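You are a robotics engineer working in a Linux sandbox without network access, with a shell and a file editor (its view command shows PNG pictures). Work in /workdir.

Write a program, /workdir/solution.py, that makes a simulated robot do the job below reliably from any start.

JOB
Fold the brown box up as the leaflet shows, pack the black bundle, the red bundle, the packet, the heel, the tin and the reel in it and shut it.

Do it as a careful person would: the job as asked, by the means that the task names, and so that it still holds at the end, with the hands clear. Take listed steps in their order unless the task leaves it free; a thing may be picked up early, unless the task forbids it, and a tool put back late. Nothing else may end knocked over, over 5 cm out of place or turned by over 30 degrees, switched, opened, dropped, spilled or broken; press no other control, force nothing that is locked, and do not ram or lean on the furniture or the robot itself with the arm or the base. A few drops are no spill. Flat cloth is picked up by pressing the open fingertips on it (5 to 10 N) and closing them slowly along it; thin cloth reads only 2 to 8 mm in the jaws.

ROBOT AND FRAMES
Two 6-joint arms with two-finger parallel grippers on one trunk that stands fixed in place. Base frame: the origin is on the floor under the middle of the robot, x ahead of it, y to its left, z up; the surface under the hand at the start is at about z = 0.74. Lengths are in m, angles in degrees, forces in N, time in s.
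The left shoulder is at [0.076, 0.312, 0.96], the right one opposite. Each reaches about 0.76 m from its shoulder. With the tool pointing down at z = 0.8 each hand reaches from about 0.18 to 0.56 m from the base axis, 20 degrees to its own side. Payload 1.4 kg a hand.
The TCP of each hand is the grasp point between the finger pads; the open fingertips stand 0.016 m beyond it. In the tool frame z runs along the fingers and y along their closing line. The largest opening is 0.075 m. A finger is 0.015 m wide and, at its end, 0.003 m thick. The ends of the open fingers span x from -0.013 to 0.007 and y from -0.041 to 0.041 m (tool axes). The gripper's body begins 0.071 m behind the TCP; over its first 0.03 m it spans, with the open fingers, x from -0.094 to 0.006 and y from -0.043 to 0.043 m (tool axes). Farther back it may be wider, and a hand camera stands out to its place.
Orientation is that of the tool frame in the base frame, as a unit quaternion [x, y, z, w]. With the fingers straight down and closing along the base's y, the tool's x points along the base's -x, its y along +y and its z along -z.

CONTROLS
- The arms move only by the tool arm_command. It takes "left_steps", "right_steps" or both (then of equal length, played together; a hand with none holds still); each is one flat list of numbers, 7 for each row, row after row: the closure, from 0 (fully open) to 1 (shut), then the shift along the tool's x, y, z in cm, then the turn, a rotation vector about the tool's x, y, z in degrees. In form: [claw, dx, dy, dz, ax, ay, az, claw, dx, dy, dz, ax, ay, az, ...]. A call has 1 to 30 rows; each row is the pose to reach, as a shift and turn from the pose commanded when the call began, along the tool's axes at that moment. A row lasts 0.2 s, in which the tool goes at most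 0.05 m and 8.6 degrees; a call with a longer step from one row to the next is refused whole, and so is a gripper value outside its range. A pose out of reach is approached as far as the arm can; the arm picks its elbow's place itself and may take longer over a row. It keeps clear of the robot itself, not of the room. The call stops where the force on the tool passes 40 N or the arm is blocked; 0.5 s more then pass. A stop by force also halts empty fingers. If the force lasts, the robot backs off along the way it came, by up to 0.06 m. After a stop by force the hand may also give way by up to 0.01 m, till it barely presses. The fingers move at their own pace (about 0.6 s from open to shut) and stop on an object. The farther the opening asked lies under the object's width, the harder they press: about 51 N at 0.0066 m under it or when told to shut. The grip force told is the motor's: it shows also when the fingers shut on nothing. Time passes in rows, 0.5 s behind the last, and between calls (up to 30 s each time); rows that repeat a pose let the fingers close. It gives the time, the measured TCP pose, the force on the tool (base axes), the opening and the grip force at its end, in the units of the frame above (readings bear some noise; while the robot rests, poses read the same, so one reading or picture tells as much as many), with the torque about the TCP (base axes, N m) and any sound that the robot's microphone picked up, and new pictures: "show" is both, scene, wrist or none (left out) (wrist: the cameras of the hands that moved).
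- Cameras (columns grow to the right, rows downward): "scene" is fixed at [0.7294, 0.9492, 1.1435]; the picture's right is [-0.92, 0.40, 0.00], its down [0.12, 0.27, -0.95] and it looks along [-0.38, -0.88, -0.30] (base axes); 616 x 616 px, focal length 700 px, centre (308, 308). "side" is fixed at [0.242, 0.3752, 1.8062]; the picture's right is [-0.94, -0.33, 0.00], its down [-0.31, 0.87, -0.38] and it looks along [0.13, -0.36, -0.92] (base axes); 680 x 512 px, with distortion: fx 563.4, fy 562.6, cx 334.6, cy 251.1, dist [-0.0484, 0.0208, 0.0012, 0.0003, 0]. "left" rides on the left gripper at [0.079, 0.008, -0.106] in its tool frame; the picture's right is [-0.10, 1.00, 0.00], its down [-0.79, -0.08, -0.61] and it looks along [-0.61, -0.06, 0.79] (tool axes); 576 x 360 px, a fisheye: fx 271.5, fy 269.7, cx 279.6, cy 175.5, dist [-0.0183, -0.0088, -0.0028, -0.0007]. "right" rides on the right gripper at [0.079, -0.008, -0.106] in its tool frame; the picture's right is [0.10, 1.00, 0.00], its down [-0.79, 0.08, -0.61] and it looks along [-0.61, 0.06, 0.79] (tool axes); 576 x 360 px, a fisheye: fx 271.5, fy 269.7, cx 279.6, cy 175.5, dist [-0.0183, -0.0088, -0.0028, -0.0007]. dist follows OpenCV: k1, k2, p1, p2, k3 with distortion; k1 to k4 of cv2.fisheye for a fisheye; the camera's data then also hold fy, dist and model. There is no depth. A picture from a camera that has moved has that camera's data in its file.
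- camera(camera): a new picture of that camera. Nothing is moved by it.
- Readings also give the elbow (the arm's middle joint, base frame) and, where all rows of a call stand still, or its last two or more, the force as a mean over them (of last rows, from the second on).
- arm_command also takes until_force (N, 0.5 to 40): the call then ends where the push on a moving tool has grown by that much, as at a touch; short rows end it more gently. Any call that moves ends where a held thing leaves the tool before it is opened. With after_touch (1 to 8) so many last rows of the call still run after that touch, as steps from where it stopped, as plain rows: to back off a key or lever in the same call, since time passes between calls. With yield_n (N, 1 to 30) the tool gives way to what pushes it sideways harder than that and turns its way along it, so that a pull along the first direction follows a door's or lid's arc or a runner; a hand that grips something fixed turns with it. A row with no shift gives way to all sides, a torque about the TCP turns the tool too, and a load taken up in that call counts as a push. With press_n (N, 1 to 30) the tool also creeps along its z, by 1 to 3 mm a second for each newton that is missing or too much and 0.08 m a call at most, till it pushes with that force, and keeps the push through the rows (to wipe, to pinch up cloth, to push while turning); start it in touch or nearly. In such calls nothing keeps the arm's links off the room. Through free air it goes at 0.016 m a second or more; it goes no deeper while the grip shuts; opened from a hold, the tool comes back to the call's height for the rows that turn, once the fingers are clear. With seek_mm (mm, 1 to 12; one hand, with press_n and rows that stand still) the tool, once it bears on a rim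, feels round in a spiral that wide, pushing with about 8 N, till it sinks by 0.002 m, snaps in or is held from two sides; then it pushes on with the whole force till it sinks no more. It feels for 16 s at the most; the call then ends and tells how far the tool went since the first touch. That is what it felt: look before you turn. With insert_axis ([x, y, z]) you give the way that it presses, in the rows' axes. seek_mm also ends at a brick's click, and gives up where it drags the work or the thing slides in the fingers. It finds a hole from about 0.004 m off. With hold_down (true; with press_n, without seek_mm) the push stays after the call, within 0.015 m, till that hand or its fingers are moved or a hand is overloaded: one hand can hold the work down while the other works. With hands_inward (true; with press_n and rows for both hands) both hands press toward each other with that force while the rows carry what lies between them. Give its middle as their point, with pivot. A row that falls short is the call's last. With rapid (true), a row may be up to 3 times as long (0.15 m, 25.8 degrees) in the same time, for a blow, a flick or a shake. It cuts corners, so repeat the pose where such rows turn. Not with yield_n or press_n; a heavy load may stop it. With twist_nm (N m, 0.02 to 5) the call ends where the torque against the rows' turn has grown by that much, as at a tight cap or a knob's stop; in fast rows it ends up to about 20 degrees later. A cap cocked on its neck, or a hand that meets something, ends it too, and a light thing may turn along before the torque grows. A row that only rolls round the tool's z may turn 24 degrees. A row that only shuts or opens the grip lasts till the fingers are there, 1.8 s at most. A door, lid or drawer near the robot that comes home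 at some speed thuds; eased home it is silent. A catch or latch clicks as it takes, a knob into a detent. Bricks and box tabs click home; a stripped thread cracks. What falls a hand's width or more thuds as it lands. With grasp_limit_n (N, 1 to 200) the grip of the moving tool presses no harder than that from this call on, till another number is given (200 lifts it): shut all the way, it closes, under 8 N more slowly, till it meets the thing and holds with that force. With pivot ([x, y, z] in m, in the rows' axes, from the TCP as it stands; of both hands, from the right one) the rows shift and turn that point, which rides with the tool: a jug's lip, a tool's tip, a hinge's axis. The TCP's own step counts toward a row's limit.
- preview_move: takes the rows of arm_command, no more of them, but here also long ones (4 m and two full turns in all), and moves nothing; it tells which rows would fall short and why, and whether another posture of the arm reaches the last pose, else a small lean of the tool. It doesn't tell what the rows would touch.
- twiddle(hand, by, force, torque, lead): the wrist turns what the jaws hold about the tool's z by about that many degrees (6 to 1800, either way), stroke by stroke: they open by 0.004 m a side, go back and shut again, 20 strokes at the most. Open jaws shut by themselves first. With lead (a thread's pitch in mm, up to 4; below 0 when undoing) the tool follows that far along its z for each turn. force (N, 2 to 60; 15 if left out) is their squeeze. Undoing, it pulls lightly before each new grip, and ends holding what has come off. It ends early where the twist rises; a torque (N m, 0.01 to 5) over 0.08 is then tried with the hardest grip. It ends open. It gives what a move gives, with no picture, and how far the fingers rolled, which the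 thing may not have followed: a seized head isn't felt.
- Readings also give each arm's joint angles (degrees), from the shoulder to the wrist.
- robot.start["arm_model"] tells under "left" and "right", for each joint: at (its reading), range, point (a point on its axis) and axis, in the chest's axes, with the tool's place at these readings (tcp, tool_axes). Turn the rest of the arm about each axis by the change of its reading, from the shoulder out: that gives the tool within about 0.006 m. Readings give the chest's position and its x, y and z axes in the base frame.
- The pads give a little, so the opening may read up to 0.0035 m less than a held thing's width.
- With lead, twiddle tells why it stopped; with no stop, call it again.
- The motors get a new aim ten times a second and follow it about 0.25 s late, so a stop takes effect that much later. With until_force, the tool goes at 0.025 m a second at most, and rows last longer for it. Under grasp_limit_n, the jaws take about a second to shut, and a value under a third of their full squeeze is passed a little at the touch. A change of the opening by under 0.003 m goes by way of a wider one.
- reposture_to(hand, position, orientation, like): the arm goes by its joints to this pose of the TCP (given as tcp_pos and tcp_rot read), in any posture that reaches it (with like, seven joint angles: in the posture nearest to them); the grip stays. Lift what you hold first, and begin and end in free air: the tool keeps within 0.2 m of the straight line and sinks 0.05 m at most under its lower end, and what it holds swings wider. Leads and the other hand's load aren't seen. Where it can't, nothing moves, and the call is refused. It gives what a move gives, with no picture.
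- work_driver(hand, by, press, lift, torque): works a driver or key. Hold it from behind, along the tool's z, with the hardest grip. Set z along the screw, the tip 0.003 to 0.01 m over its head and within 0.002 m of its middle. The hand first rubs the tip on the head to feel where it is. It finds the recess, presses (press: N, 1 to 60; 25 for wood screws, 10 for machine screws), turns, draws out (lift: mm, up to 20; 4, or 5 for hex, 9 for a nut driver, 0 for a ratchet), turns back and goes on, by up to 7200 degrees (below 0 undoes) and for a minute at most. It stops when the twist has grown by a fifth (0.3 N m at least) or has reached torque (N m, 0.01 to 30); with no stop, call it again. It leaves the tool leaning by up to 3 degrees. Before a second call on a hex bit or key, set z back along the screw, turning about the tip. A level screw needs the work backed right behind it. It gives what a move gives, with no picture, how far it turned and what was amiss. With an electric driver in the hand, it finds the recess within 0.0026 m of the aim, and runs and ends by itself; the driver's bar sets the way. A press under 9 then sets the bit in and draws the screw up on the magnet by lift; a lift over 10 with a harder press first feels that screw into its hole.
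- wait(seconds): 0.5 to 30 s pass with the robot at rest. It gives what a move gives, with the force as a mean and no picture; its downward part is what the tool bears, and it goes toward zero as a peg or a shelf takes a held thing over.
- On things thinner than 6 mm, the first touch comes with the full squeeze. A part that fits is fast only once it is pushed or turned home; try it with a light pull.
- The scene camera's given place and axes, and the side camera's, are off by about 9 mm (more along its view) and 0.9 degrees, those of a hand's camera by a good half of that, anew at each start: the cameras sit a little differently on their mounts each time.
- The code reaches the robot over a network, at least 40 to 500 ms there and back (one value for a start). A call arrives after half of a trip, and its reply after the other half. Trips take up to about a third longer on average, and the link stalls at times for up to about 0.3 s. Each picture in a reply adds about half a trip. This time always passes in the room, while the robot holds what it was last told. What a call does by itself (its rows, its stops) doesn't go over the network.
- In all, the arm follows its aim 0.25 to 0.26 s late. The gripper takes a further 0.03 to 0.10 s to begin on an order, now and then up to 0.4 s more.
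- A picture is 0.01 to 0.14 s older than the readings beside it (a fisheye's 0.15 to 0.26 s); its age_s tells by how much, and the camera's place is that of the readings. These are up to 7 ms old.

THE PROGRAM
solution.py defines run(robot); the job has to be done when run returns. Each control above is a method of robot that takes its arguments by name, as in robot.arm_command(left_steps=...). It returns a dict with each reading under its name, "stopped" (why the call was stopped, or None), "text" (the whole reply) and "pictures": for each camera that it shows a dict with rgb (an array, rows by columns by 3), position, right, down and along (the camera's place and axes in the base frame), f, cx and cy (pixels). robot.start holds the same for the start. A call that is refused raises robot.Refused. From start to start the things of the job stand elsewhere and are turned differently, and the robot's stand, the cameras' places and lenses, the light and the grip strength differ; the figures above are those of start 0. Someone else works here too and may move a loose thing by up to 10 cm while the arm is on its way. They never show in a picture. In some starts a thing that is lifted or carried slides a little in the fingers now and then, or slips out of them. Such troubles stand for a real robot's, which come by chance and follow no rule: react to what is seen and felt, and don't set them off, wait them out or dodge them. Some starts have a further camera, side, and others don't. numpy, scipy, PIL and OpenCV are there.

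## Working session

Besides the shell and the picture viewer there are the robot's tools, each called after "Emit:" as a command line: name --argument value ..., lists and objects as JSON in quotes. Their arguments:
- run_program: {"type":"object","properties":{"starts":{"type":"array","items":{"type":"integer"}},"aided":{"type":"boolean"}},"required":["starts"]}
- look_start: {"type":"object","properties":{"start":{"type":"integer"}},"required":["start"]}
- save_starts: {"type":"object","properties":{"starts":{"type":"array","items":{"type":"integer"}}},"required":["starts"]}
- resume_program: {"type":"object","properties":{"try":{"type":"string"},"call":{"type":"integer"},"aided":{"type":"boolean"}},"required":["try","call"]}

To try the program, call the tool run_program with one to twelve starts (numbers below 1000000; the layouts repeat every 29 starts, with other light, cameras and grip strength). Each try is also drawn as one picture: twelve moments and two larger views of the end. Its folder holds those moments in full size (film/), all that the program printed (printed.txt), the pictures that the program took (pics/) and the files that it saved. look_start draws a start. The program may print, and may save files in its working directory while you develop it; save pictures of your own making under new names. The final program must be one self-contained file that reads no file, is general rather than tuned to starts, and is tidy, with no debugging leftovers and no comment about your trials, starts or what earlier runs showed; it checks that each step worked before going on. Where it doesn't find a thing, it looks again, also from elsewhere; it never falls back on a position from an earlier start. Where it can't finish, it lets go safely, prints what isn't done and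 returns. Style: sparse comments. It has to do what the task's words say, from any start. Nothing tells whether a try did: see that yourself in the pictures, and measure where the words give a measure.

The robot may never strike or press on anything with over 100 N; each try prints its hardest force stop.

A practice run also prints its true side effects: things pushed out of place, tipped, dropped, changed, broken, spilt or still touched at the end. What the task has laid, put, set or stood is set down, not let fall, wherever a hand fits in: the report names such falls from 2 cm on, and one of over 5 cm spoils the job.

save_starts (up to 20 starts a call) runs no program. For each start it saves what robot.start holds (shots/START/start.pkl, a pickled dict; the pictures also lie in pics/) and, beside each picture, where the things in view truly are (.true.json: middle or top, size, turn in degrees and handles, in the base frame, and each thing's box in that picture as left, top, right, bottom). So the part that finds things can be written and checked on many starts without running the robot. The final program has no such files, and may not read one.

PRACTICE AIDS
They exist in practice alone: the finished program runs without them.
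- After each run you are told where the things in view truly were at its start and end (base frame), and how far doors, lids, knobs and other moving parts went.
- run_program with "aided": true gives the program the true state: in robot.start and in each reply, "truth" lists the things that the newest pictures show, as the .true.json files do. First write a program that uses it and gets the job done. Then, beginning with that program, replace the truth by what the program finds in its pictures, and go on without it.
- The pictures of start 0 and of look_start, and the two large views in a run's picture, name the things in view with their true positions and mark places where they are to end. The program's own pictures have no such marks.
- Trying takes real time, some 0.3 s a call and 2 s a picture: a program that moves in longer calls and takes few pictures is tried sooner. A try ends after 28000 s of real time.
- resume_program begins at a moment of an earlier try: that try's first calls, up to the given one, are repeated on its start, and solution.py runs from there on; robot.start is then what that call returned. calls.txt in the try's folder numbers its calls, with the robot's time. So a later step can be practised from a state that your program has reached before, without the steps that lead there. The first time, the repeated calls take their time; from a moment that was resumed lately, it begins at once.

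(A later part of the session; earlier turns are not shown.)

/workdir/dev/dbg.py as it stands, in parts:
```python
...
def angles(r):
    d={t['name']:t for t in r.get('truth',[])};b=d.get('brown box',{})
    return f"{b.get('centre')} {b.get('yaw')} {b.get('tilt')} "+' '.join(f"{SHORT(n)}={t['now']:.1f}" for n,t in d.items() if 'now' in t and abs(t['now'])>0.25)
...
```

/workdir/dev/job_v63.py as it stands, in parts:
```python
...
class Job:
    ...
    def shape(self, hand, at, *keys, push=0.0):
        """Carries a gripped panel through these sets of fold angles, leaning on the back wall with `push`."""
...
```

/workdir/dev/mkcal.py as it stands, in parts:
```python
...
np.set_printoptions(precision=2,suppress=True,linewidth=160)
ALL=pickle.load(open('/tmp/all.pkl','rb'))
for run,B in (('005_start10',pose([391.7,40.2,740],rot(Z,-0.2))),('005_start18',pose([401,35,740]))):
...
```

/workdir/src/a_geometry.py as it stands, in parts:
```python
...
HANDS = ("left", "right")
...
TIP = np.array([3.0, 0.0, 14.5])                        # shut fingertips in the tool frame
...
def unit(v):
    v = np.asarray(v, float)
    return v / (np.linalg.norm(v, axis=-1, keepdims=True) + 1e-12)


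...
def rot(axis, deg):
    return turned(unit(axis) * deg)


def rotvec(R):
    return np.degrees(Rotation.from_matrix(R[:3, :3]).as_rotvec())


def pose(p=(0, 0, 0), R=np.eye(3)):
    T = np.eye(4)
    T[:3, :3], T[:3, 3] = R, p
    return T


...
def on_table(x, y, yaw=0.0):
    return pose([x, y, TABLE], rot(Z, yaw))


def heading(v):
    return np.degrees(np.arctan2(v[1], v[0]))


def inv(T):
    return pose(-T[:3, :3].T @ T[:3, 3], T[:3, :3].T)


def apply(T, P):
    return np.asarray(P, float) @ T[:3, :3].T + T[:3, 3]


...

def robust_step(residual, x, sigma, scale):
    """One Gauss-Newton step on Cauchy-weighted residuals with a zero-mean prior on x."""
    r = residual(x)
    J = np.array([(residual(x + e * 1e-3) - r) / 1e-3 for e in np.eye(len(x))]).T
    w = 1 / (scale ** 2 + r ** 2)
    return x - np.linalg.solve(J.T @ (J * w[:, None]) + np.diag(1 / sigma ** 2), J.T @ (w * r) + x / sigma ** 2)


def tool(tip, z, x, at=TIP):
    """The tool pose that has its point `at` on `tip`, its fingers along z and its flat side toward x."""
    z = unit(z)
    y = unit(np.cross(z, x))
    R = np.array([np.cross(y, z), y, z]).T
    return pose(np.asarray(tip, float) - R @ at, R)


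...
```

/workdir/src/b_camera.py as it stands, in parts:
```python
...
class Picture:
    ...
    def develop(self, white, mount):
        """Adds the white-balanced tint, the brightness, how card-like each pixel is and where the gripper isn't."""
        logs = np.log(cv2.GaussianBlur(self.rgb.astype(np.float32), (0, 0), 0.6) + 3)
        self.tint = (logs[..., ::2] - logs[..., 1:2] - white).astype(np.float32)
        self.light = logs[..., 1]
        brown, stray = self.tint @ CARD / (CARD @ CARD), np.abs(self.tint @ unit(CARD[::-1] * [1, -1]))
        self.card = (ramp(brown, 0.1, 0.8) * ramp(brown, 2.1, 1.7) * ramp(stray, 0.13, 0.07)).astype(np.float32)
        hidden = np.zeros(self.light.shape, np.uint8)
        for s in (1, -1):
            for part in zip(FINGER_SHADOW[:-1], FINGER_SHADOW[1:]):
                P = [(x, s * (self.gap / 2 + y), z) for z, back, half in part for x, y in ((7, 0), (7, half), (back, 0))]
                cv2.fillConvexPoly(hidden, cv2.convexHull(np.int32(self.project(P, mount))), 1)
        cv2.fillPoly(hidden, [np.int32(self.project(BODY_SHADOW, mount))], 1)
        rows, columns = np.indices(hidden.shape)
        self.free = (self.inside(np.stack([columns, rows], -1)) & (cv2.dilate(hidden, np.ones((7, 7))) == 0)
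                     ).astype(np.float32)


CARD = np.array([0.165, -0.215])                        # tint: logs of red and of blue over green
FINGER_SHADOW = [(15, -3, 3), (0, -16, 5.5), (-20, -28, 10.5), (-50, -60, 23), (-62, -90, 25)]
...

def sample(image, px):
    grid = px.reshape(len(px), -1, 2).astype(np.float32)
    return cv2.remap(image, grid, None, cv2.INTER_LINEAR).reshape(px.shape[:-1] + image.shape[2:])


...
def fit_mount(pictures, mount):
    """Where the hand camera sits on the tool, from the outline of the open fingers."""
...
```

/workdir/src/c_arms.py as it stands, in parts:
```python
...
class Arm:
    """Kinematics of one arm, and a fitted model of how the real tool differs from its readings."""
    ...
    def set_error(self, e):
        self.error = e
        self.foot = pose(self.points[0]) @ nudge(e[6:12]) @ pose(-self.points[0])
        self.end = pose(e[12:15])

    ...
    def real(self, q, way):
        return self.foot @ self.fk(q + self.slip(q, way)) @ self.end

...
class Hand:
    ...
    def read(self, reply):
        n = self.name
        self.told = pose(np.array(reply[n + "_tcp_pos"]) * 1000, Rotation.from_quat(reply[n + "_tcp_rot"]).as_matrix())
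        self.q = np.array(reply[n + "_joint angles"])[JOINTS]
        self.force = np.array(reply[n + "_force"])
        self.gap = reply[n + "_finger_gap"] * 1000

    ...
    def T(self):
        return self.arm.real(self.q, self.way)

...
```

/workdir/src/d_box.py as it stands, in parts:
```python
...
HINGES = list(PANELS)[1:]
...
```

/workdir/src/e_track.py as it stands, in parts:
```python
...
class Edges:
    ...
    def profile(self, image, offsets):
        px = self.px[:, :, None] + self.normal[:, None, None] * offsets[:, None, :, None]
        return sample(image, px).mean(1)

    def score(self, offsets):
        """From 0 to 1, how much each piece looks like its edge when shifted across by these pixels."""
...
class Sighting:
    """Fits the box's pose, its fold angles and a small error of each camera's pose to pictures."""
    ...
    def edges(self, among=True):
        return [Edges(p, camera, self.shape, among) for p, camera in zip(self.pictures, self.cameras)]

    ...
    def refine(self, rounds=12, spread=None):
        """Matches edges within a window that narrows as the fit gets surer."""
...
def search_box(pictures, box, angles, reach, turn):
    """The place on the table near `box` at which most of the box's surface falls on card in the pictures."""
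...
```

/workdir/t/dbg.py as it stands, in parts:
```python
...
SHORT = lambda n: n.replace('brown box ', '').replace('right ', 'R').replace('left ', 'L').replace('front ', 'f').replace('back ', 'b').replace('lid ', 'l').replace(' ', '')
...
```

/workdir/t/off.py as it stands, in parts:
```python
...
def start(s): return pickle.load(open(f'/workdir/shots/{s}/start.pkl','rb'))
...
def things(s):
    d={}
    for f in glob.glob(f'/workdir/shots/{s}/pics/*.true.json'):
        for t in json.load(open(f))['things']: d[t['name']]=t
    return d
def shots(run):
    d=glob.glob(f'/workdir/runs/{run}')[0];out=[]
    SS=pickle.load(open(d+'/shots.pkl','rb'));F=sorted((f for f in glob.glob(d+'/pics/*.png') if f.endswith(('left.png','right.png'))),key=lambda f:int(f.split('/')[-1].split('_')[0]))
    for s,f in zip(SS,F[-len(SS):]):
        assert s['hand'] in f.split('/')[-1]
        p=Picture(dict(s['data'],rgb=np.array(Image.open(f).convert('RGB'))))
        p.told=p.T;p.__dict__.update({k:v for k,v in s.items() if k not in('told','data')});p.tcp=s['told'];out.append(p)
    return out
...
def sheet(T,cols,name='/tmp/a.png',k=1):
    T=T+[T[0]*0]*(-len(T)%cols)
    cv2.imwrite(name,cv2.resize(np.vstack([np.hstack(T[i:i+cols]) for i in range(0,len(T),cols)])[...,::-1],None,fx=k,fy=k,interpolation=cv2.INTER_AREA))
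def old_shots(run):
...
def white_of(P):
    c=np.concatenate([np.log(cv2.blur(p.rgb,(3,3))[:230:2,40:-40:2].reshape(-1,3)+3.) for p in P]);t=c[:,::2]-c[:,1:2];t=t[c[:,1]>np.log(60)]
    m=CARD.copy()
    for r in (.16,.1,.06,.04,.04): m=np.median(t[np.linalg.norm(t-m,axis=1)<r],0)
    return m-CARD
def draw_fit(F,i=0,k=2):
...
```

View /tmp/a.png

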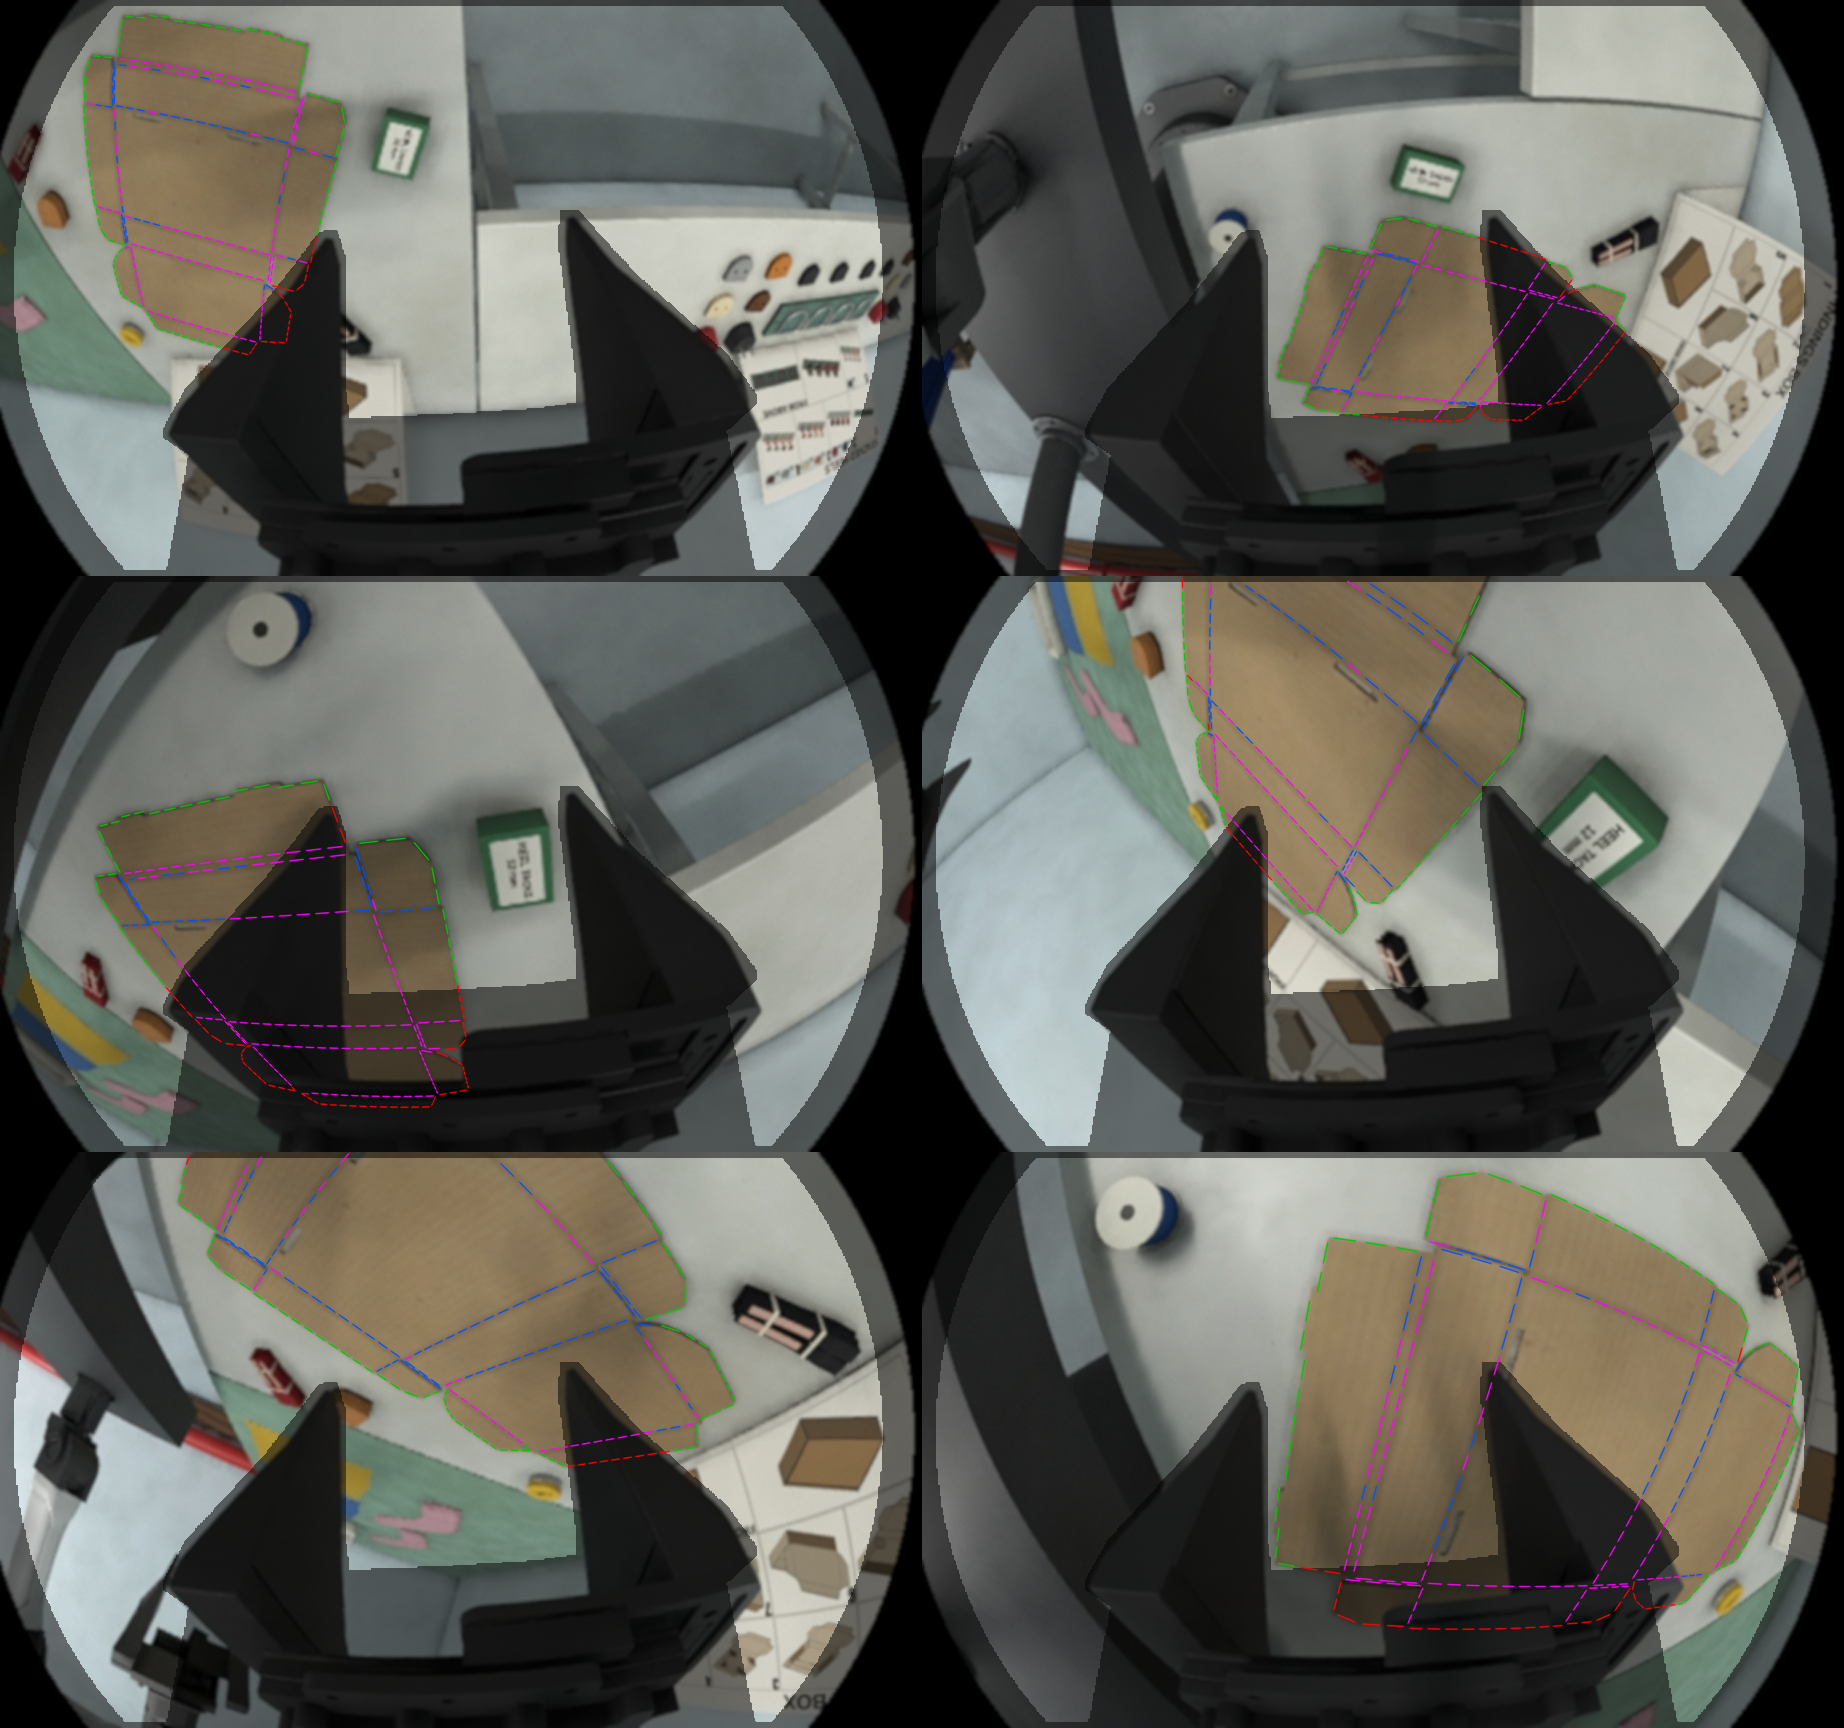

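```bash
cd /workdir; cat > /tmp/t.py <<'E'
exec(open('/workdir/t/off.py').read())
FLAT=dict.fromkeys(HINGES,0.);ALL={}
for s in (0,2,7,11,14,23):
    S=shots(f'073_start{s}');st=start(s);W={};M={}
    for h in HANDS:
        P=[p for p in S if p.hand==h];m0=Hand(h,st).mount;M[h]=m=fit_mount(P,m0);W[h]=w=white_of(P)
        for p in P: p.tool=p.T@inv(m0);p.T=p.tool@m;p.tip=apply(p.tool,TIP);p.develop(w,m)
    B=search_box(S[:8],on_table(400,0),FLAT,200,60);C={h:[] for h in HANDS};R=[]
    for p in S:
        F=Sighting([p],B,FLAT,[.01]*6,dict.fromkeys(HINGES,.01),[15,15,15,3,3,3]).refine();e=F.edges()[0];ok=e.outline&(e.score(np.zeros((len(e.index),2)))[:,0]>.4)
        t=e.profile(p.tint,np.tile([-7,7],(len(e.index),1)))[ok];t=np.median(t,0)+W[p.hand];C[p.hand].append(np.r_[t[1],t[0]-t[1]])
        R.append((p.hand,p.q,p.way,F.cameras[0],F.covariance[20:,20:],p.tip,F.matched,F.share))
    ALL[s]=(B,M,R)
    for h in HANDS: print(s,h,np.mean(C[h],0)*100,np.std(C[h],0)*100)
pickle.dump(ALL,open('/tmp/all.pkl','wb'))
E
python3 /tmp/t.py
```

```text
0 left [ -4.1  -3.5  17.3 -22.8] [0.5 0.4 0.3 0.4]
0 right [ -6.4   0.2  17.2 -22.4] [0.3 0.5 0.2 0.4]
2 left [ -1.7  -4.3  17.7 -23.5] [0.3 0.4 0.2 0.3]
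2 right [ -2.4  -4.   17.5 -22.9] [0.1 0.4 0.2 0.4]
7 left [ -2.1  -5.3  17.  -23.3] [0.3 0.4 0.4 0.4]
7 right [ -4.   -2.4  16.9 -23.1] [0.3 0.4 0.2 0.4]
11 left [ -3.3  -4.3  17.7 -23.5] [0.5 0.4 0.4 0.4]
11 right [  2.3  -5.5  17.8 -23.5] [0.2 0.4 0.2 0.4]
14 left [ -2.5  -4.1  18.1 -23.7] [0.4 0.4 0.3 0.4]
14 right [-17.3   4.4  17.3 -22.4] [0.3 0.4 0.2 0.5]
23 left [ -2.5  -7.6  17.6 -22.8] [0.2 0.5 0.3 0.5]
23 right [ -0.3  -8.7  17.8 -23.5] [0.3 0.5 0.4 0.6]
```

```bash
cd /workdir; python3 - <<'E'
s=open('src/b_camera.py').read()
s=s.replace("CARD = np.array([0.165, -0.215]) ","CARD = np.array([0.175, -0.23])  ")
s=s.replace('''        logs = np.log(cv2.GaussianBlur(self.rgb.astype(np.float32), (0, 0), 0.6) + 3)
        self.tint = (logs[..., ::2] - logs[..., 1:2] - white).astype(np.float32)
        self.light = logs[..., 1]
''','''        tint, self.light = colours(self.rgb)
        self.tint = (tint - white).astype(np.float32)
''')
s=s.replace('''def sample(image, px):''','''def colours(rgb):
    logs = np.log(cv2.GaussianBlur(rgb.astype(np.float32), (0, 0), 0.6) + 3)
    return logs[..., ::2] - logs[..., 1:2], logs[..., 1]


def find_white(pictures):
    """A camera's colour cast: the tint that is common both as the light table and, shifted, as the card."""
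    tint, light = (np.concatenate([part[:230:2, ::2].reshape(115 * part.shape[1] // 2, -1) for part in parts])
                   for parts in zip(*(colours(p.rgb) for p in pictures)))
    bins = np.arange(-0.405, 0.41, 0.01)
    table, card = (cv2.GaussianBlur(np.histogram2d(*t.T, bins=bins)[0], (0, 0), 1.5)
                   for t in (tint[light[:, 0] > np.log(100)], tint[light[:, 0] > np.log(60)] - CARD))
    return bins[list(np.unravel_index(np.argmax(table * card), table.shape))] + 0.005


def sample(image, px):''')
open('src/b_camera.py','w').write(s)
s=open('src/e_track.py').read()
s+='''

def calibrate(hands, sightings, box):
    """Fits the arms' errors and the blank's place to the camera poses measured against the blank."""
    n = len(Arm.SIGMA)
    views = [(s.pictures[0], inv(s.box) @ s.cameras[0] @ inv(hands[s.pictures[0].hand].mount),
              np.linalg.inv(np.linalg.cholesky(3 * s.covariance[20:, 20:] + np.diag(np.repeat([1.2, 0.4], 3) ** 2))))
             for s in sightings]

    def place(x):
        return box @ pose([x[-3], x[-2], 0], rot(Z, x[-1]))

    def residual(x):
        for i, hand in enumerate(hands.values()):
            hand.arm.set_error(x[i * n:(i + 1) * n])
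        out, B = [], place(x)
        for picture, seen, weight in views:
            T, S = hands[picture.hand].arm.real(picture.q, picture.way), B @ seen
            turn = np.degrees(cv2.Rodrigues(T[:3, :3] @ S[:3, :3].T)[0].ravel())
            out.append(weight @ np.r_[apply(T, TIP) - apply(S, TIP), turn])
        return np.concatenate(out)

    x = np.zeros(2 * n + 3)
    for scale in (10, 3, 1.5, 1.5):
        x = robust_step(lambda v: residual(v), x, np.r_[Arm.SIGMA, Arm.SIGMA, 30, 30, 5], scale)
    return place(x), np.abs(residual(x)).reshape(-1, 6).max(1)
'''.replace('lambda v: residual(v)','residual')
open('src/e_track.py','w').write(s)
E
cat > /tmp/t.py <<'E'
exec(open('/workdir/t/off.py').read())
FLAT=dict.fromkeys(HINGES,0.);CAL={}
for s in (0,2,7,11,14,23):
    S=shots(f'073_start{s}');st=start(s);W={};H={h:Hand(h,st) for h in HANDS}
    for h in HANDS:
        P=[p for p in S if p.hand==h];m0=H[h].mount;H[h].mount=m=fit_mount(P,m0);W[h]=w=find_white(P);print(s,h,w*100,find_white(P[:3])*100,end=' ')
        for p in P: p.tool=p.T@inv(m0);p.T=p.tool@m;p.tip=apply(p.tool,TIP);p.develop(w,m)
    B=search_box(S[:8],on_table(400,0),FLAT,200,60)
    R=[Sighting([p],B,FLAT,[.01]*6,dict.fromkeys(HINGES,.01),[15,15,15,3,3,3]).refine(10) for p in S]
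    G=[r for r in R if r.matched>20 and r.share>.85]
    B2,miss=calibrate(H,G,B);b=things(s)['brown box'];print('\n',len(G),B2[:2,3],heading(B2[:3,0]).round(1),b['centre'],b['yaw']+90,'miss',np.sort(miss)[[len(miss)//2,-3,-2,-1]])
    E=np.array([apply(H[p.hand].arm.real(p.q,p.way),TIP)-apply(B2@inv(r.box)@r.cameras[0]@inv(H[p.hand].mount),TIP) for r in G for p in r.pictures])
    print('   tip rms',np.sqrt((E**2).mean(0)),'max',np.abs(E).max(0),'sd',np.median([np.sqrt(np.diag(r.covariance))[20:] for r in G],0)*10)
    CAL[s]=(B2,{h:(H[h].mount,H[h].arm.error,W[h]) for h in HANDS})
pickle.dump(CAL,open('/workdir/t/cal073.pkl','wb'))
E
python3 /tmp/t.py
```

```text
0 left [-4. -3.] [-4. -3.] 0 right [-7.  0.] [-6.  0.] 
 32 [305.8  -1.1] -3.0 [0.304, 0.002, 0.741] -3.0 miss [1.  1.7 1.7 1.8]
   tip rms [1.6 1.3 1.6] max [4.7 3.1 5.4] sd [10.7  9.  10.3  2.9  2.1  2. ]
2 left [-2. -4.] [-1. -5.] 2 right [-3. -4.] [-2. -4.] 
 38 [408.9  38.8] 30.8 [0.409, 0.034, 0.741] 31.0 miss [1.  1.9 2.2 8.3]
   tip rms [2.9 2.3 4.5] max [13.5 12.6 26.7] sd [11.5  8.2 10.   2.2  1.9  1.5]
7 left [-2. -5.] [-2. -5.] 7 right [-4. -2.] [-4. -3.] 
 37 [409.3 -51.2] -25.9 [0.41, -0.048, 0.741] -26.0 miss [1.2 2.1 2.1 2.1]
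   tip rms [2.  1.4 1.6] max [5.2 3.2 3.6] sd [12.1  8.5 10.7  2.5  2.1  1.6]
11 left [-3. -5.] [-3. -5.] 11 right [ 2. -6.] [ 3. -6.] 
 36 [444.8  -1.6] 1.0 [0.445, -0.01, 0.741] 0.0 miss [0.9 1.2 1.3 1.7]
   tip rms [1.4 1.  1.3] max [2.7 2.7 3.1] sd [ 9.6  8.  10.3  2.3  1.7  1.5]
14 left [-2. -4.] [-2. -4.] 14 right [-17.   5.] [-17.   5.] 
 38 [366.5 -56.7] 2.2 [0.372, -0.05, 0.741] 3.0 miss [1.2 2.1 2.1 3.9]
   tip rms [2.2 1.3 1.5] max [6.9 3.4 3.6] sd [11.6  8.8 10.8  2.6  1.9  1.8]
23 left [-3. -7.] [-2. -8.] 23 right [ 0. -9.] [ 0. -9.] 
 36 [436.3 -99. ] -0.6 [0.429, -0.105, 0.741] -1.0 miss [1.1 2.3 2.6 8.7]
   tip rms [2.3 1.1 1.4] max [8.7 3.7 4.8] sd [10.4 10.6 10.9  2.4  2.   1.9]
```

```bash
cd /workdir; cat > /tmp/t.py <<'E'
exec(open('/workdir/t/off.py').read())
S=old_shots('072');rng=np.random.default_rng(0);T=[]
W={h:find_white([p for p in S if p.hand==h]) for h in HANDS}
for i,p in enumerate(S):
    p.tip=apply(p.tool,TIP);p.develop(W[p.hand],inv(p.tool)@p.T)
for i in (0,1,2,3,4,5,6,7,8,9,10,11,12,13,17,21,26,31,44,45,46,47,48,49,50):
    p=S[i];sig={n:(6 if abs(p.A[n])>3 else .3) for n in HINGES}
    for n in ('top','inner','front'):
        if p.A['top']>70: sig[n]=2
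    A={n:p.A[n]+rng.normal()*sig[n]*.7 for n in HINGES};B=p.B@pose([*rng.normal(size=2)*4,0],rot(Z,rng.normal()*1.5))
    tilt=abs(p.B[2,2]-1)>.002
    F=Sighting([p],B,A,[6,6,4 if tilt else .3,2 if tilt else .2,3 if tilt else .2,2],sig,[2.5]*3+[.6]*3).refine()
    print(i,p.hand[0],F.matched,'%.1f'%F.share,apply(inv(p.B),F.box[:3,3]),rotvec(inv(p.B)@F.box)[2].round(1),'' if 'box' in p.known else '?',' '.join(f"{SHORT(n)}={p.A[n]:.0f}{F.angles[n]-p.A[n]:+.0f}~{F.doubt[n]:.0f}" for n in HINGES if n in p.known and sig[n]>3 and F.doubt[n]<4))
    if i in (3,5,7,12,47,49): T.append(draw_fit(F,k=1.6))
sheet(T,2)
E
python3 /tmp/t.py
```

```text
0 l 23 1.0 [ 1.2  2.6 -0. ] -0.1  Lside=76-5~2 Rside=72+2~3
1 r 59 0.9 [6.5 1.8 0. ] 0.4  Lside=76+1~3 Rside=72-0~1
2 l 62 0.9 [ 7.3  4.  -0. ] 2.2  Lside=76+0~1 Rside=61+1~2 Rbear=93-1~1
3 l 70 0.9 [2.  4.5 0. ] 2.6  Lside=72+0~1 Lbear=88+0~2 Rside=61-1~2 Rfear=78+1~1 Rbear=93-1~1
4 r 36 1.0 [ 3.5  2.5 -0. ] 2.1  Lside=72+1~2 Lbear=88-0~1 Rside=61+0~2 Rbear=93-1~2
5 r 35 0.9 [-2.2  1.1 -0.1] 1.1  Lside=72+1~1 Rside=61-0~1 Rbear=93-2~2
6 l 28 0.9 [ 4.2 -1.9  0. ] 2.2  Rside=89+3~2 Rbear=92-3~2
7 r 44 0.8 [ 2.4  1.1 -2.5] 1.7  Lside=89-3~2 Lbear=88-1~2
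8 r 18 0.4 [2.3 3.6 0. ] 2.6  lid=18+12~2 Lside=89+3~4 Lbear=88-4~3 Rwing=87+1~1
9 l 48 0.9 [-0.4  4.6 -0. ] 1.8  lid=17+2~1 Rside=89+5~2 Rbear=92-1~2
10 l 42 1.0 [2.  2.4 0. ] -0.5  lid=18+1~3 Lwing=88+0~1 Rbear=92+2~3
11 l 59 0.9 [-0.2 -4.2 -0. ] 1.7  lid=18-1~1 Lwing=88-7~4 Rside=89+3~2 Rbear=92+2~2
12 l 76 1.0 [-3.   3.3  0. ] 0.5  Lside=89-1~1 Lfear=90+6~4 Lbear=88-0~2 Lwing=88+5~3 Rside=89+0~2 Rbear=92+1~2 Rwing=87-2~2
13 r 78 1.0 [ 0.8  2.  -0. ] 1.7  Lside=89-0~2 Lbear=88-0~2 Lwing=88-1~2 Rside=89-1~1 Rbear=92+2~2
17 l 43 0.9 [ 3.  -2.2 -0. ] 0.5  back=26+0~4 Lside=89-7~1 Lbear=88-1~3 Rside=89-2~2 Rbear=92+14~2
21 l 30 0.9 [-0.7  3.6  0. ] 0.6  Lside=89+0~1 Rside=89-0~2 Rbear=92+18~2
26 l 30 0.9 [0.1 1.5 0. ] 1.6  back=24-0~2 Lside=89-3~1 Lbear=88+0~2 Lwing=88-2~3
31 r 34 0.9 [-1.4  8.   0. ] 1.2  Lbear=87+19~2 Rside=89-3~1 Rbear=92+3~4
44 l 75 1.0 [-5.2  0.7  0. ] 0.6  Lside=89-3~1 Lfear=90-4~1 Lbear=87+2~2 Lwing=88+3~3 Rside=89-1~2 Rbear=85-1~2 Rwing=87+1~2
45 r 62 1.0 [0.2 4.1 0. ] 1.8  Lside=89-0~2 Lbear=87-2~2 Lwing=88+0~2 Rside=89-0~2 Rbear=85-0~2 Rwing=87+3~3
46 l 31 1.0 [ 9.1  0.5 -0. ] 0.9  back=90+4~1 lid=67-4~1 Lside=89+1~1
47 r 31 1.0 [ 5.9  7.5 -0. ] 1.1  back=90-2~2 lid=67+3~2 flap=71+0~4 Lside=89-9~3 Lfear=90-8~1 Lbear=90-5~4
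48 l 27 1.0 [ 0.7  1.4 -0. ] 1.8  back=86+0~3 lid=79-1~3 Lside=89+3~2
49 r 24 1.0 [-0.7 -5.2 -0.1] 0.5  back=86-0~2 lid=79-1~2 flap=112+27~2
50 r 37 1.0 [ 6.8 -0.9  0. ] 0.5  back=87-2~1 lid=90+2~1 Lside=89+2~2 Rside=89+1~1
```

View /tmp/a.png

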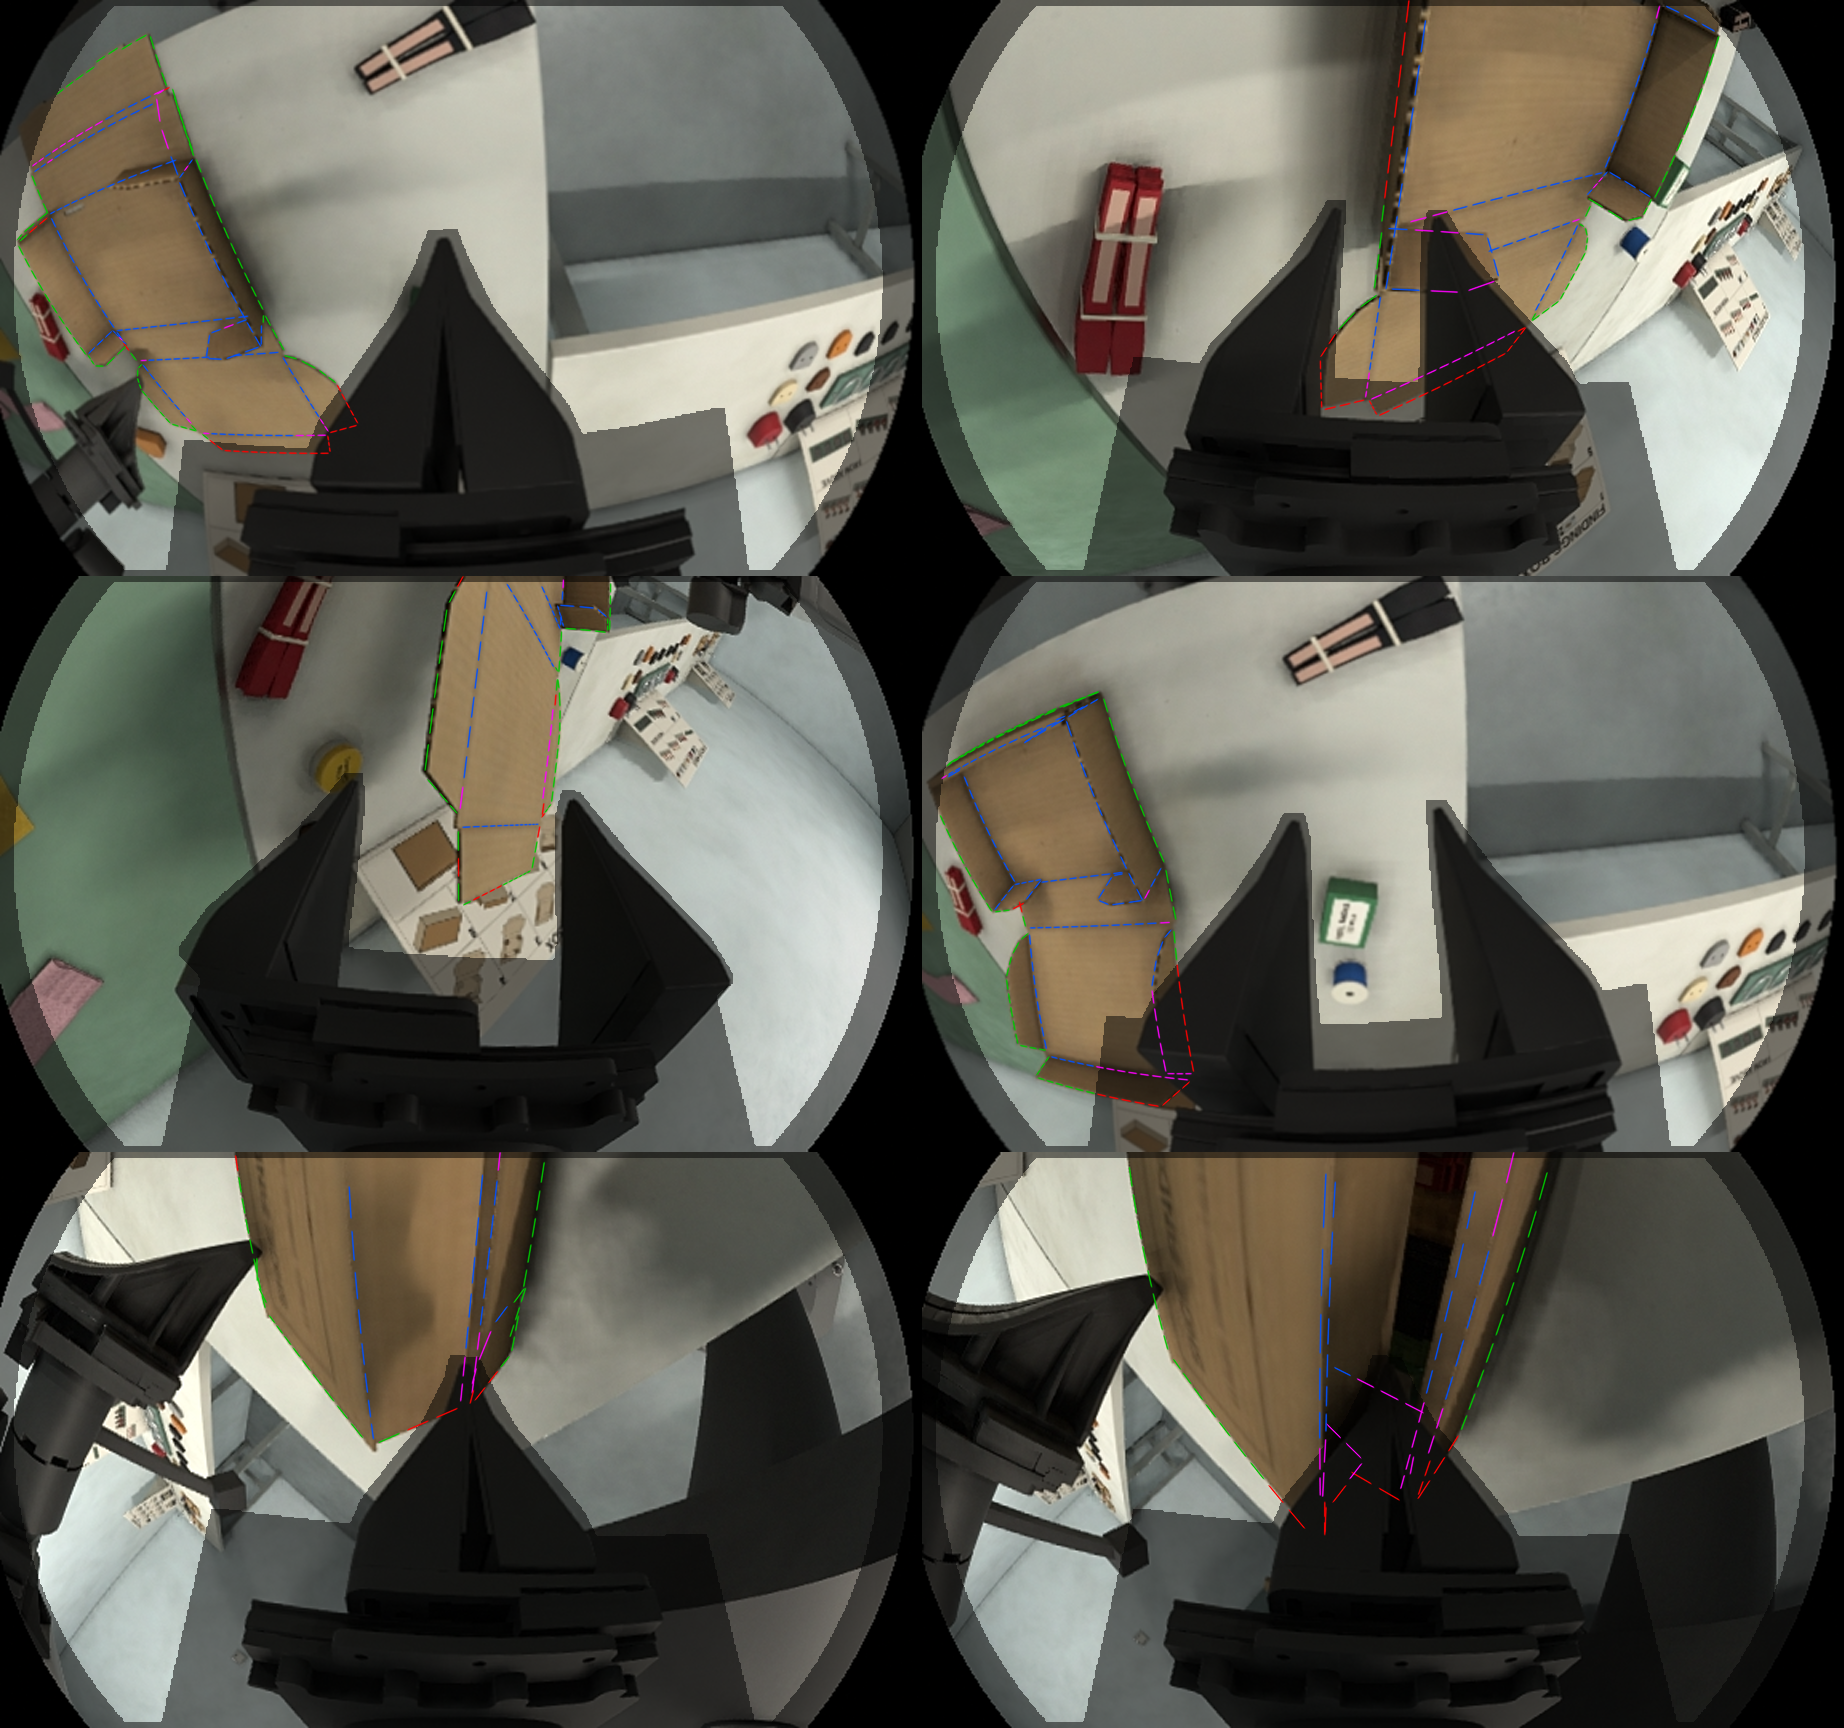

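```bash
cd /workdir; cat > /tmp/t.py <<'E'
exec(open('/workdir/t/off.py').read())
S=old_shots('072');T=[]
W={h:find_white([p for p in S if p.hand==h]) for h in HANDS}
for i,row,a,b in ((5,40,270,325),(49,50,240,390),(17,0,0,0),(44,0,0,0),(31,0,0,0)):
    p=S[i];p.develop(W[p.hand],inv(p.tool)@p.T)
    brown=p.tint@CARD/(CARD@CARD);stray=p.tint@unit(CARD[::-1]*[1,-1])
    if b:
        k=max(2,(b-a)//45)
        for m in (np.exp(p.light),brown*10,stray*100): print(' '.join('%3d'%v for v in m[row-3:row+3,a:b:k].mean(0)))
    T+=[p.rgb,np.uint8(np.dstack([p.card*255,np.clip(brown,0,2)*127,np.clip(brown,0,2)*127]))]
T[-2]=cv2.resize(S[49].rgb[0:120,220:412],None,fx=3,fy=3,interpolation=cv2.INTER_CUBIC);T[-1]=cv2.resize(S[4].rgb[40:160,80:272],None,fx=3,fy=3,interpolation=cv2.INTER_CUBIC)
sheet(T,2)
E
python3 /tmp/t.py
```

```text
 78  74  69  67  65  60  56  53  51  52  52  50  42  38  38  37  46  49  56  77  96 121 113 111 112 114 115 115
  2   2   2   2   2   2   2   2   3   3   4   4   5   6   6   9  10  11  12  12  12  10  10  10  10  10  10  10
 -1   0   0   0  -1  -1   0   0   0  -2  -1  -2   0   0   0   1   2   2   2   1   2   0   0   0   0   0   0   0
103 101  97  95  99  89  77  78  78  76  73  72  71  68  66  65  61  59  54  50  54  30  15  12  15  17  18  16  14  17  18  33  73  77  78  79  79  79  80  86  84  88  87  83  74  38  27  23  25  37
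 11  11  10  11  11  11  12  12  12  12  13  13  13  13  13  13  13  12  13  13  12  16  25  29  26  26  26  28  28  28  29  19  11  11  11  11  11  12  11  11  12  12  12  12  10  13   9   4   4   2
  0   1   0   0   0   0   0   0   0  -2   0   1   0   0   2   0   0   1   0   0   0   3   8   5   3   6   7  12   3   8  11   4   0  -1   0   0   0   0   0   0   0   0   0   0   0   2   0   4   6   1
```

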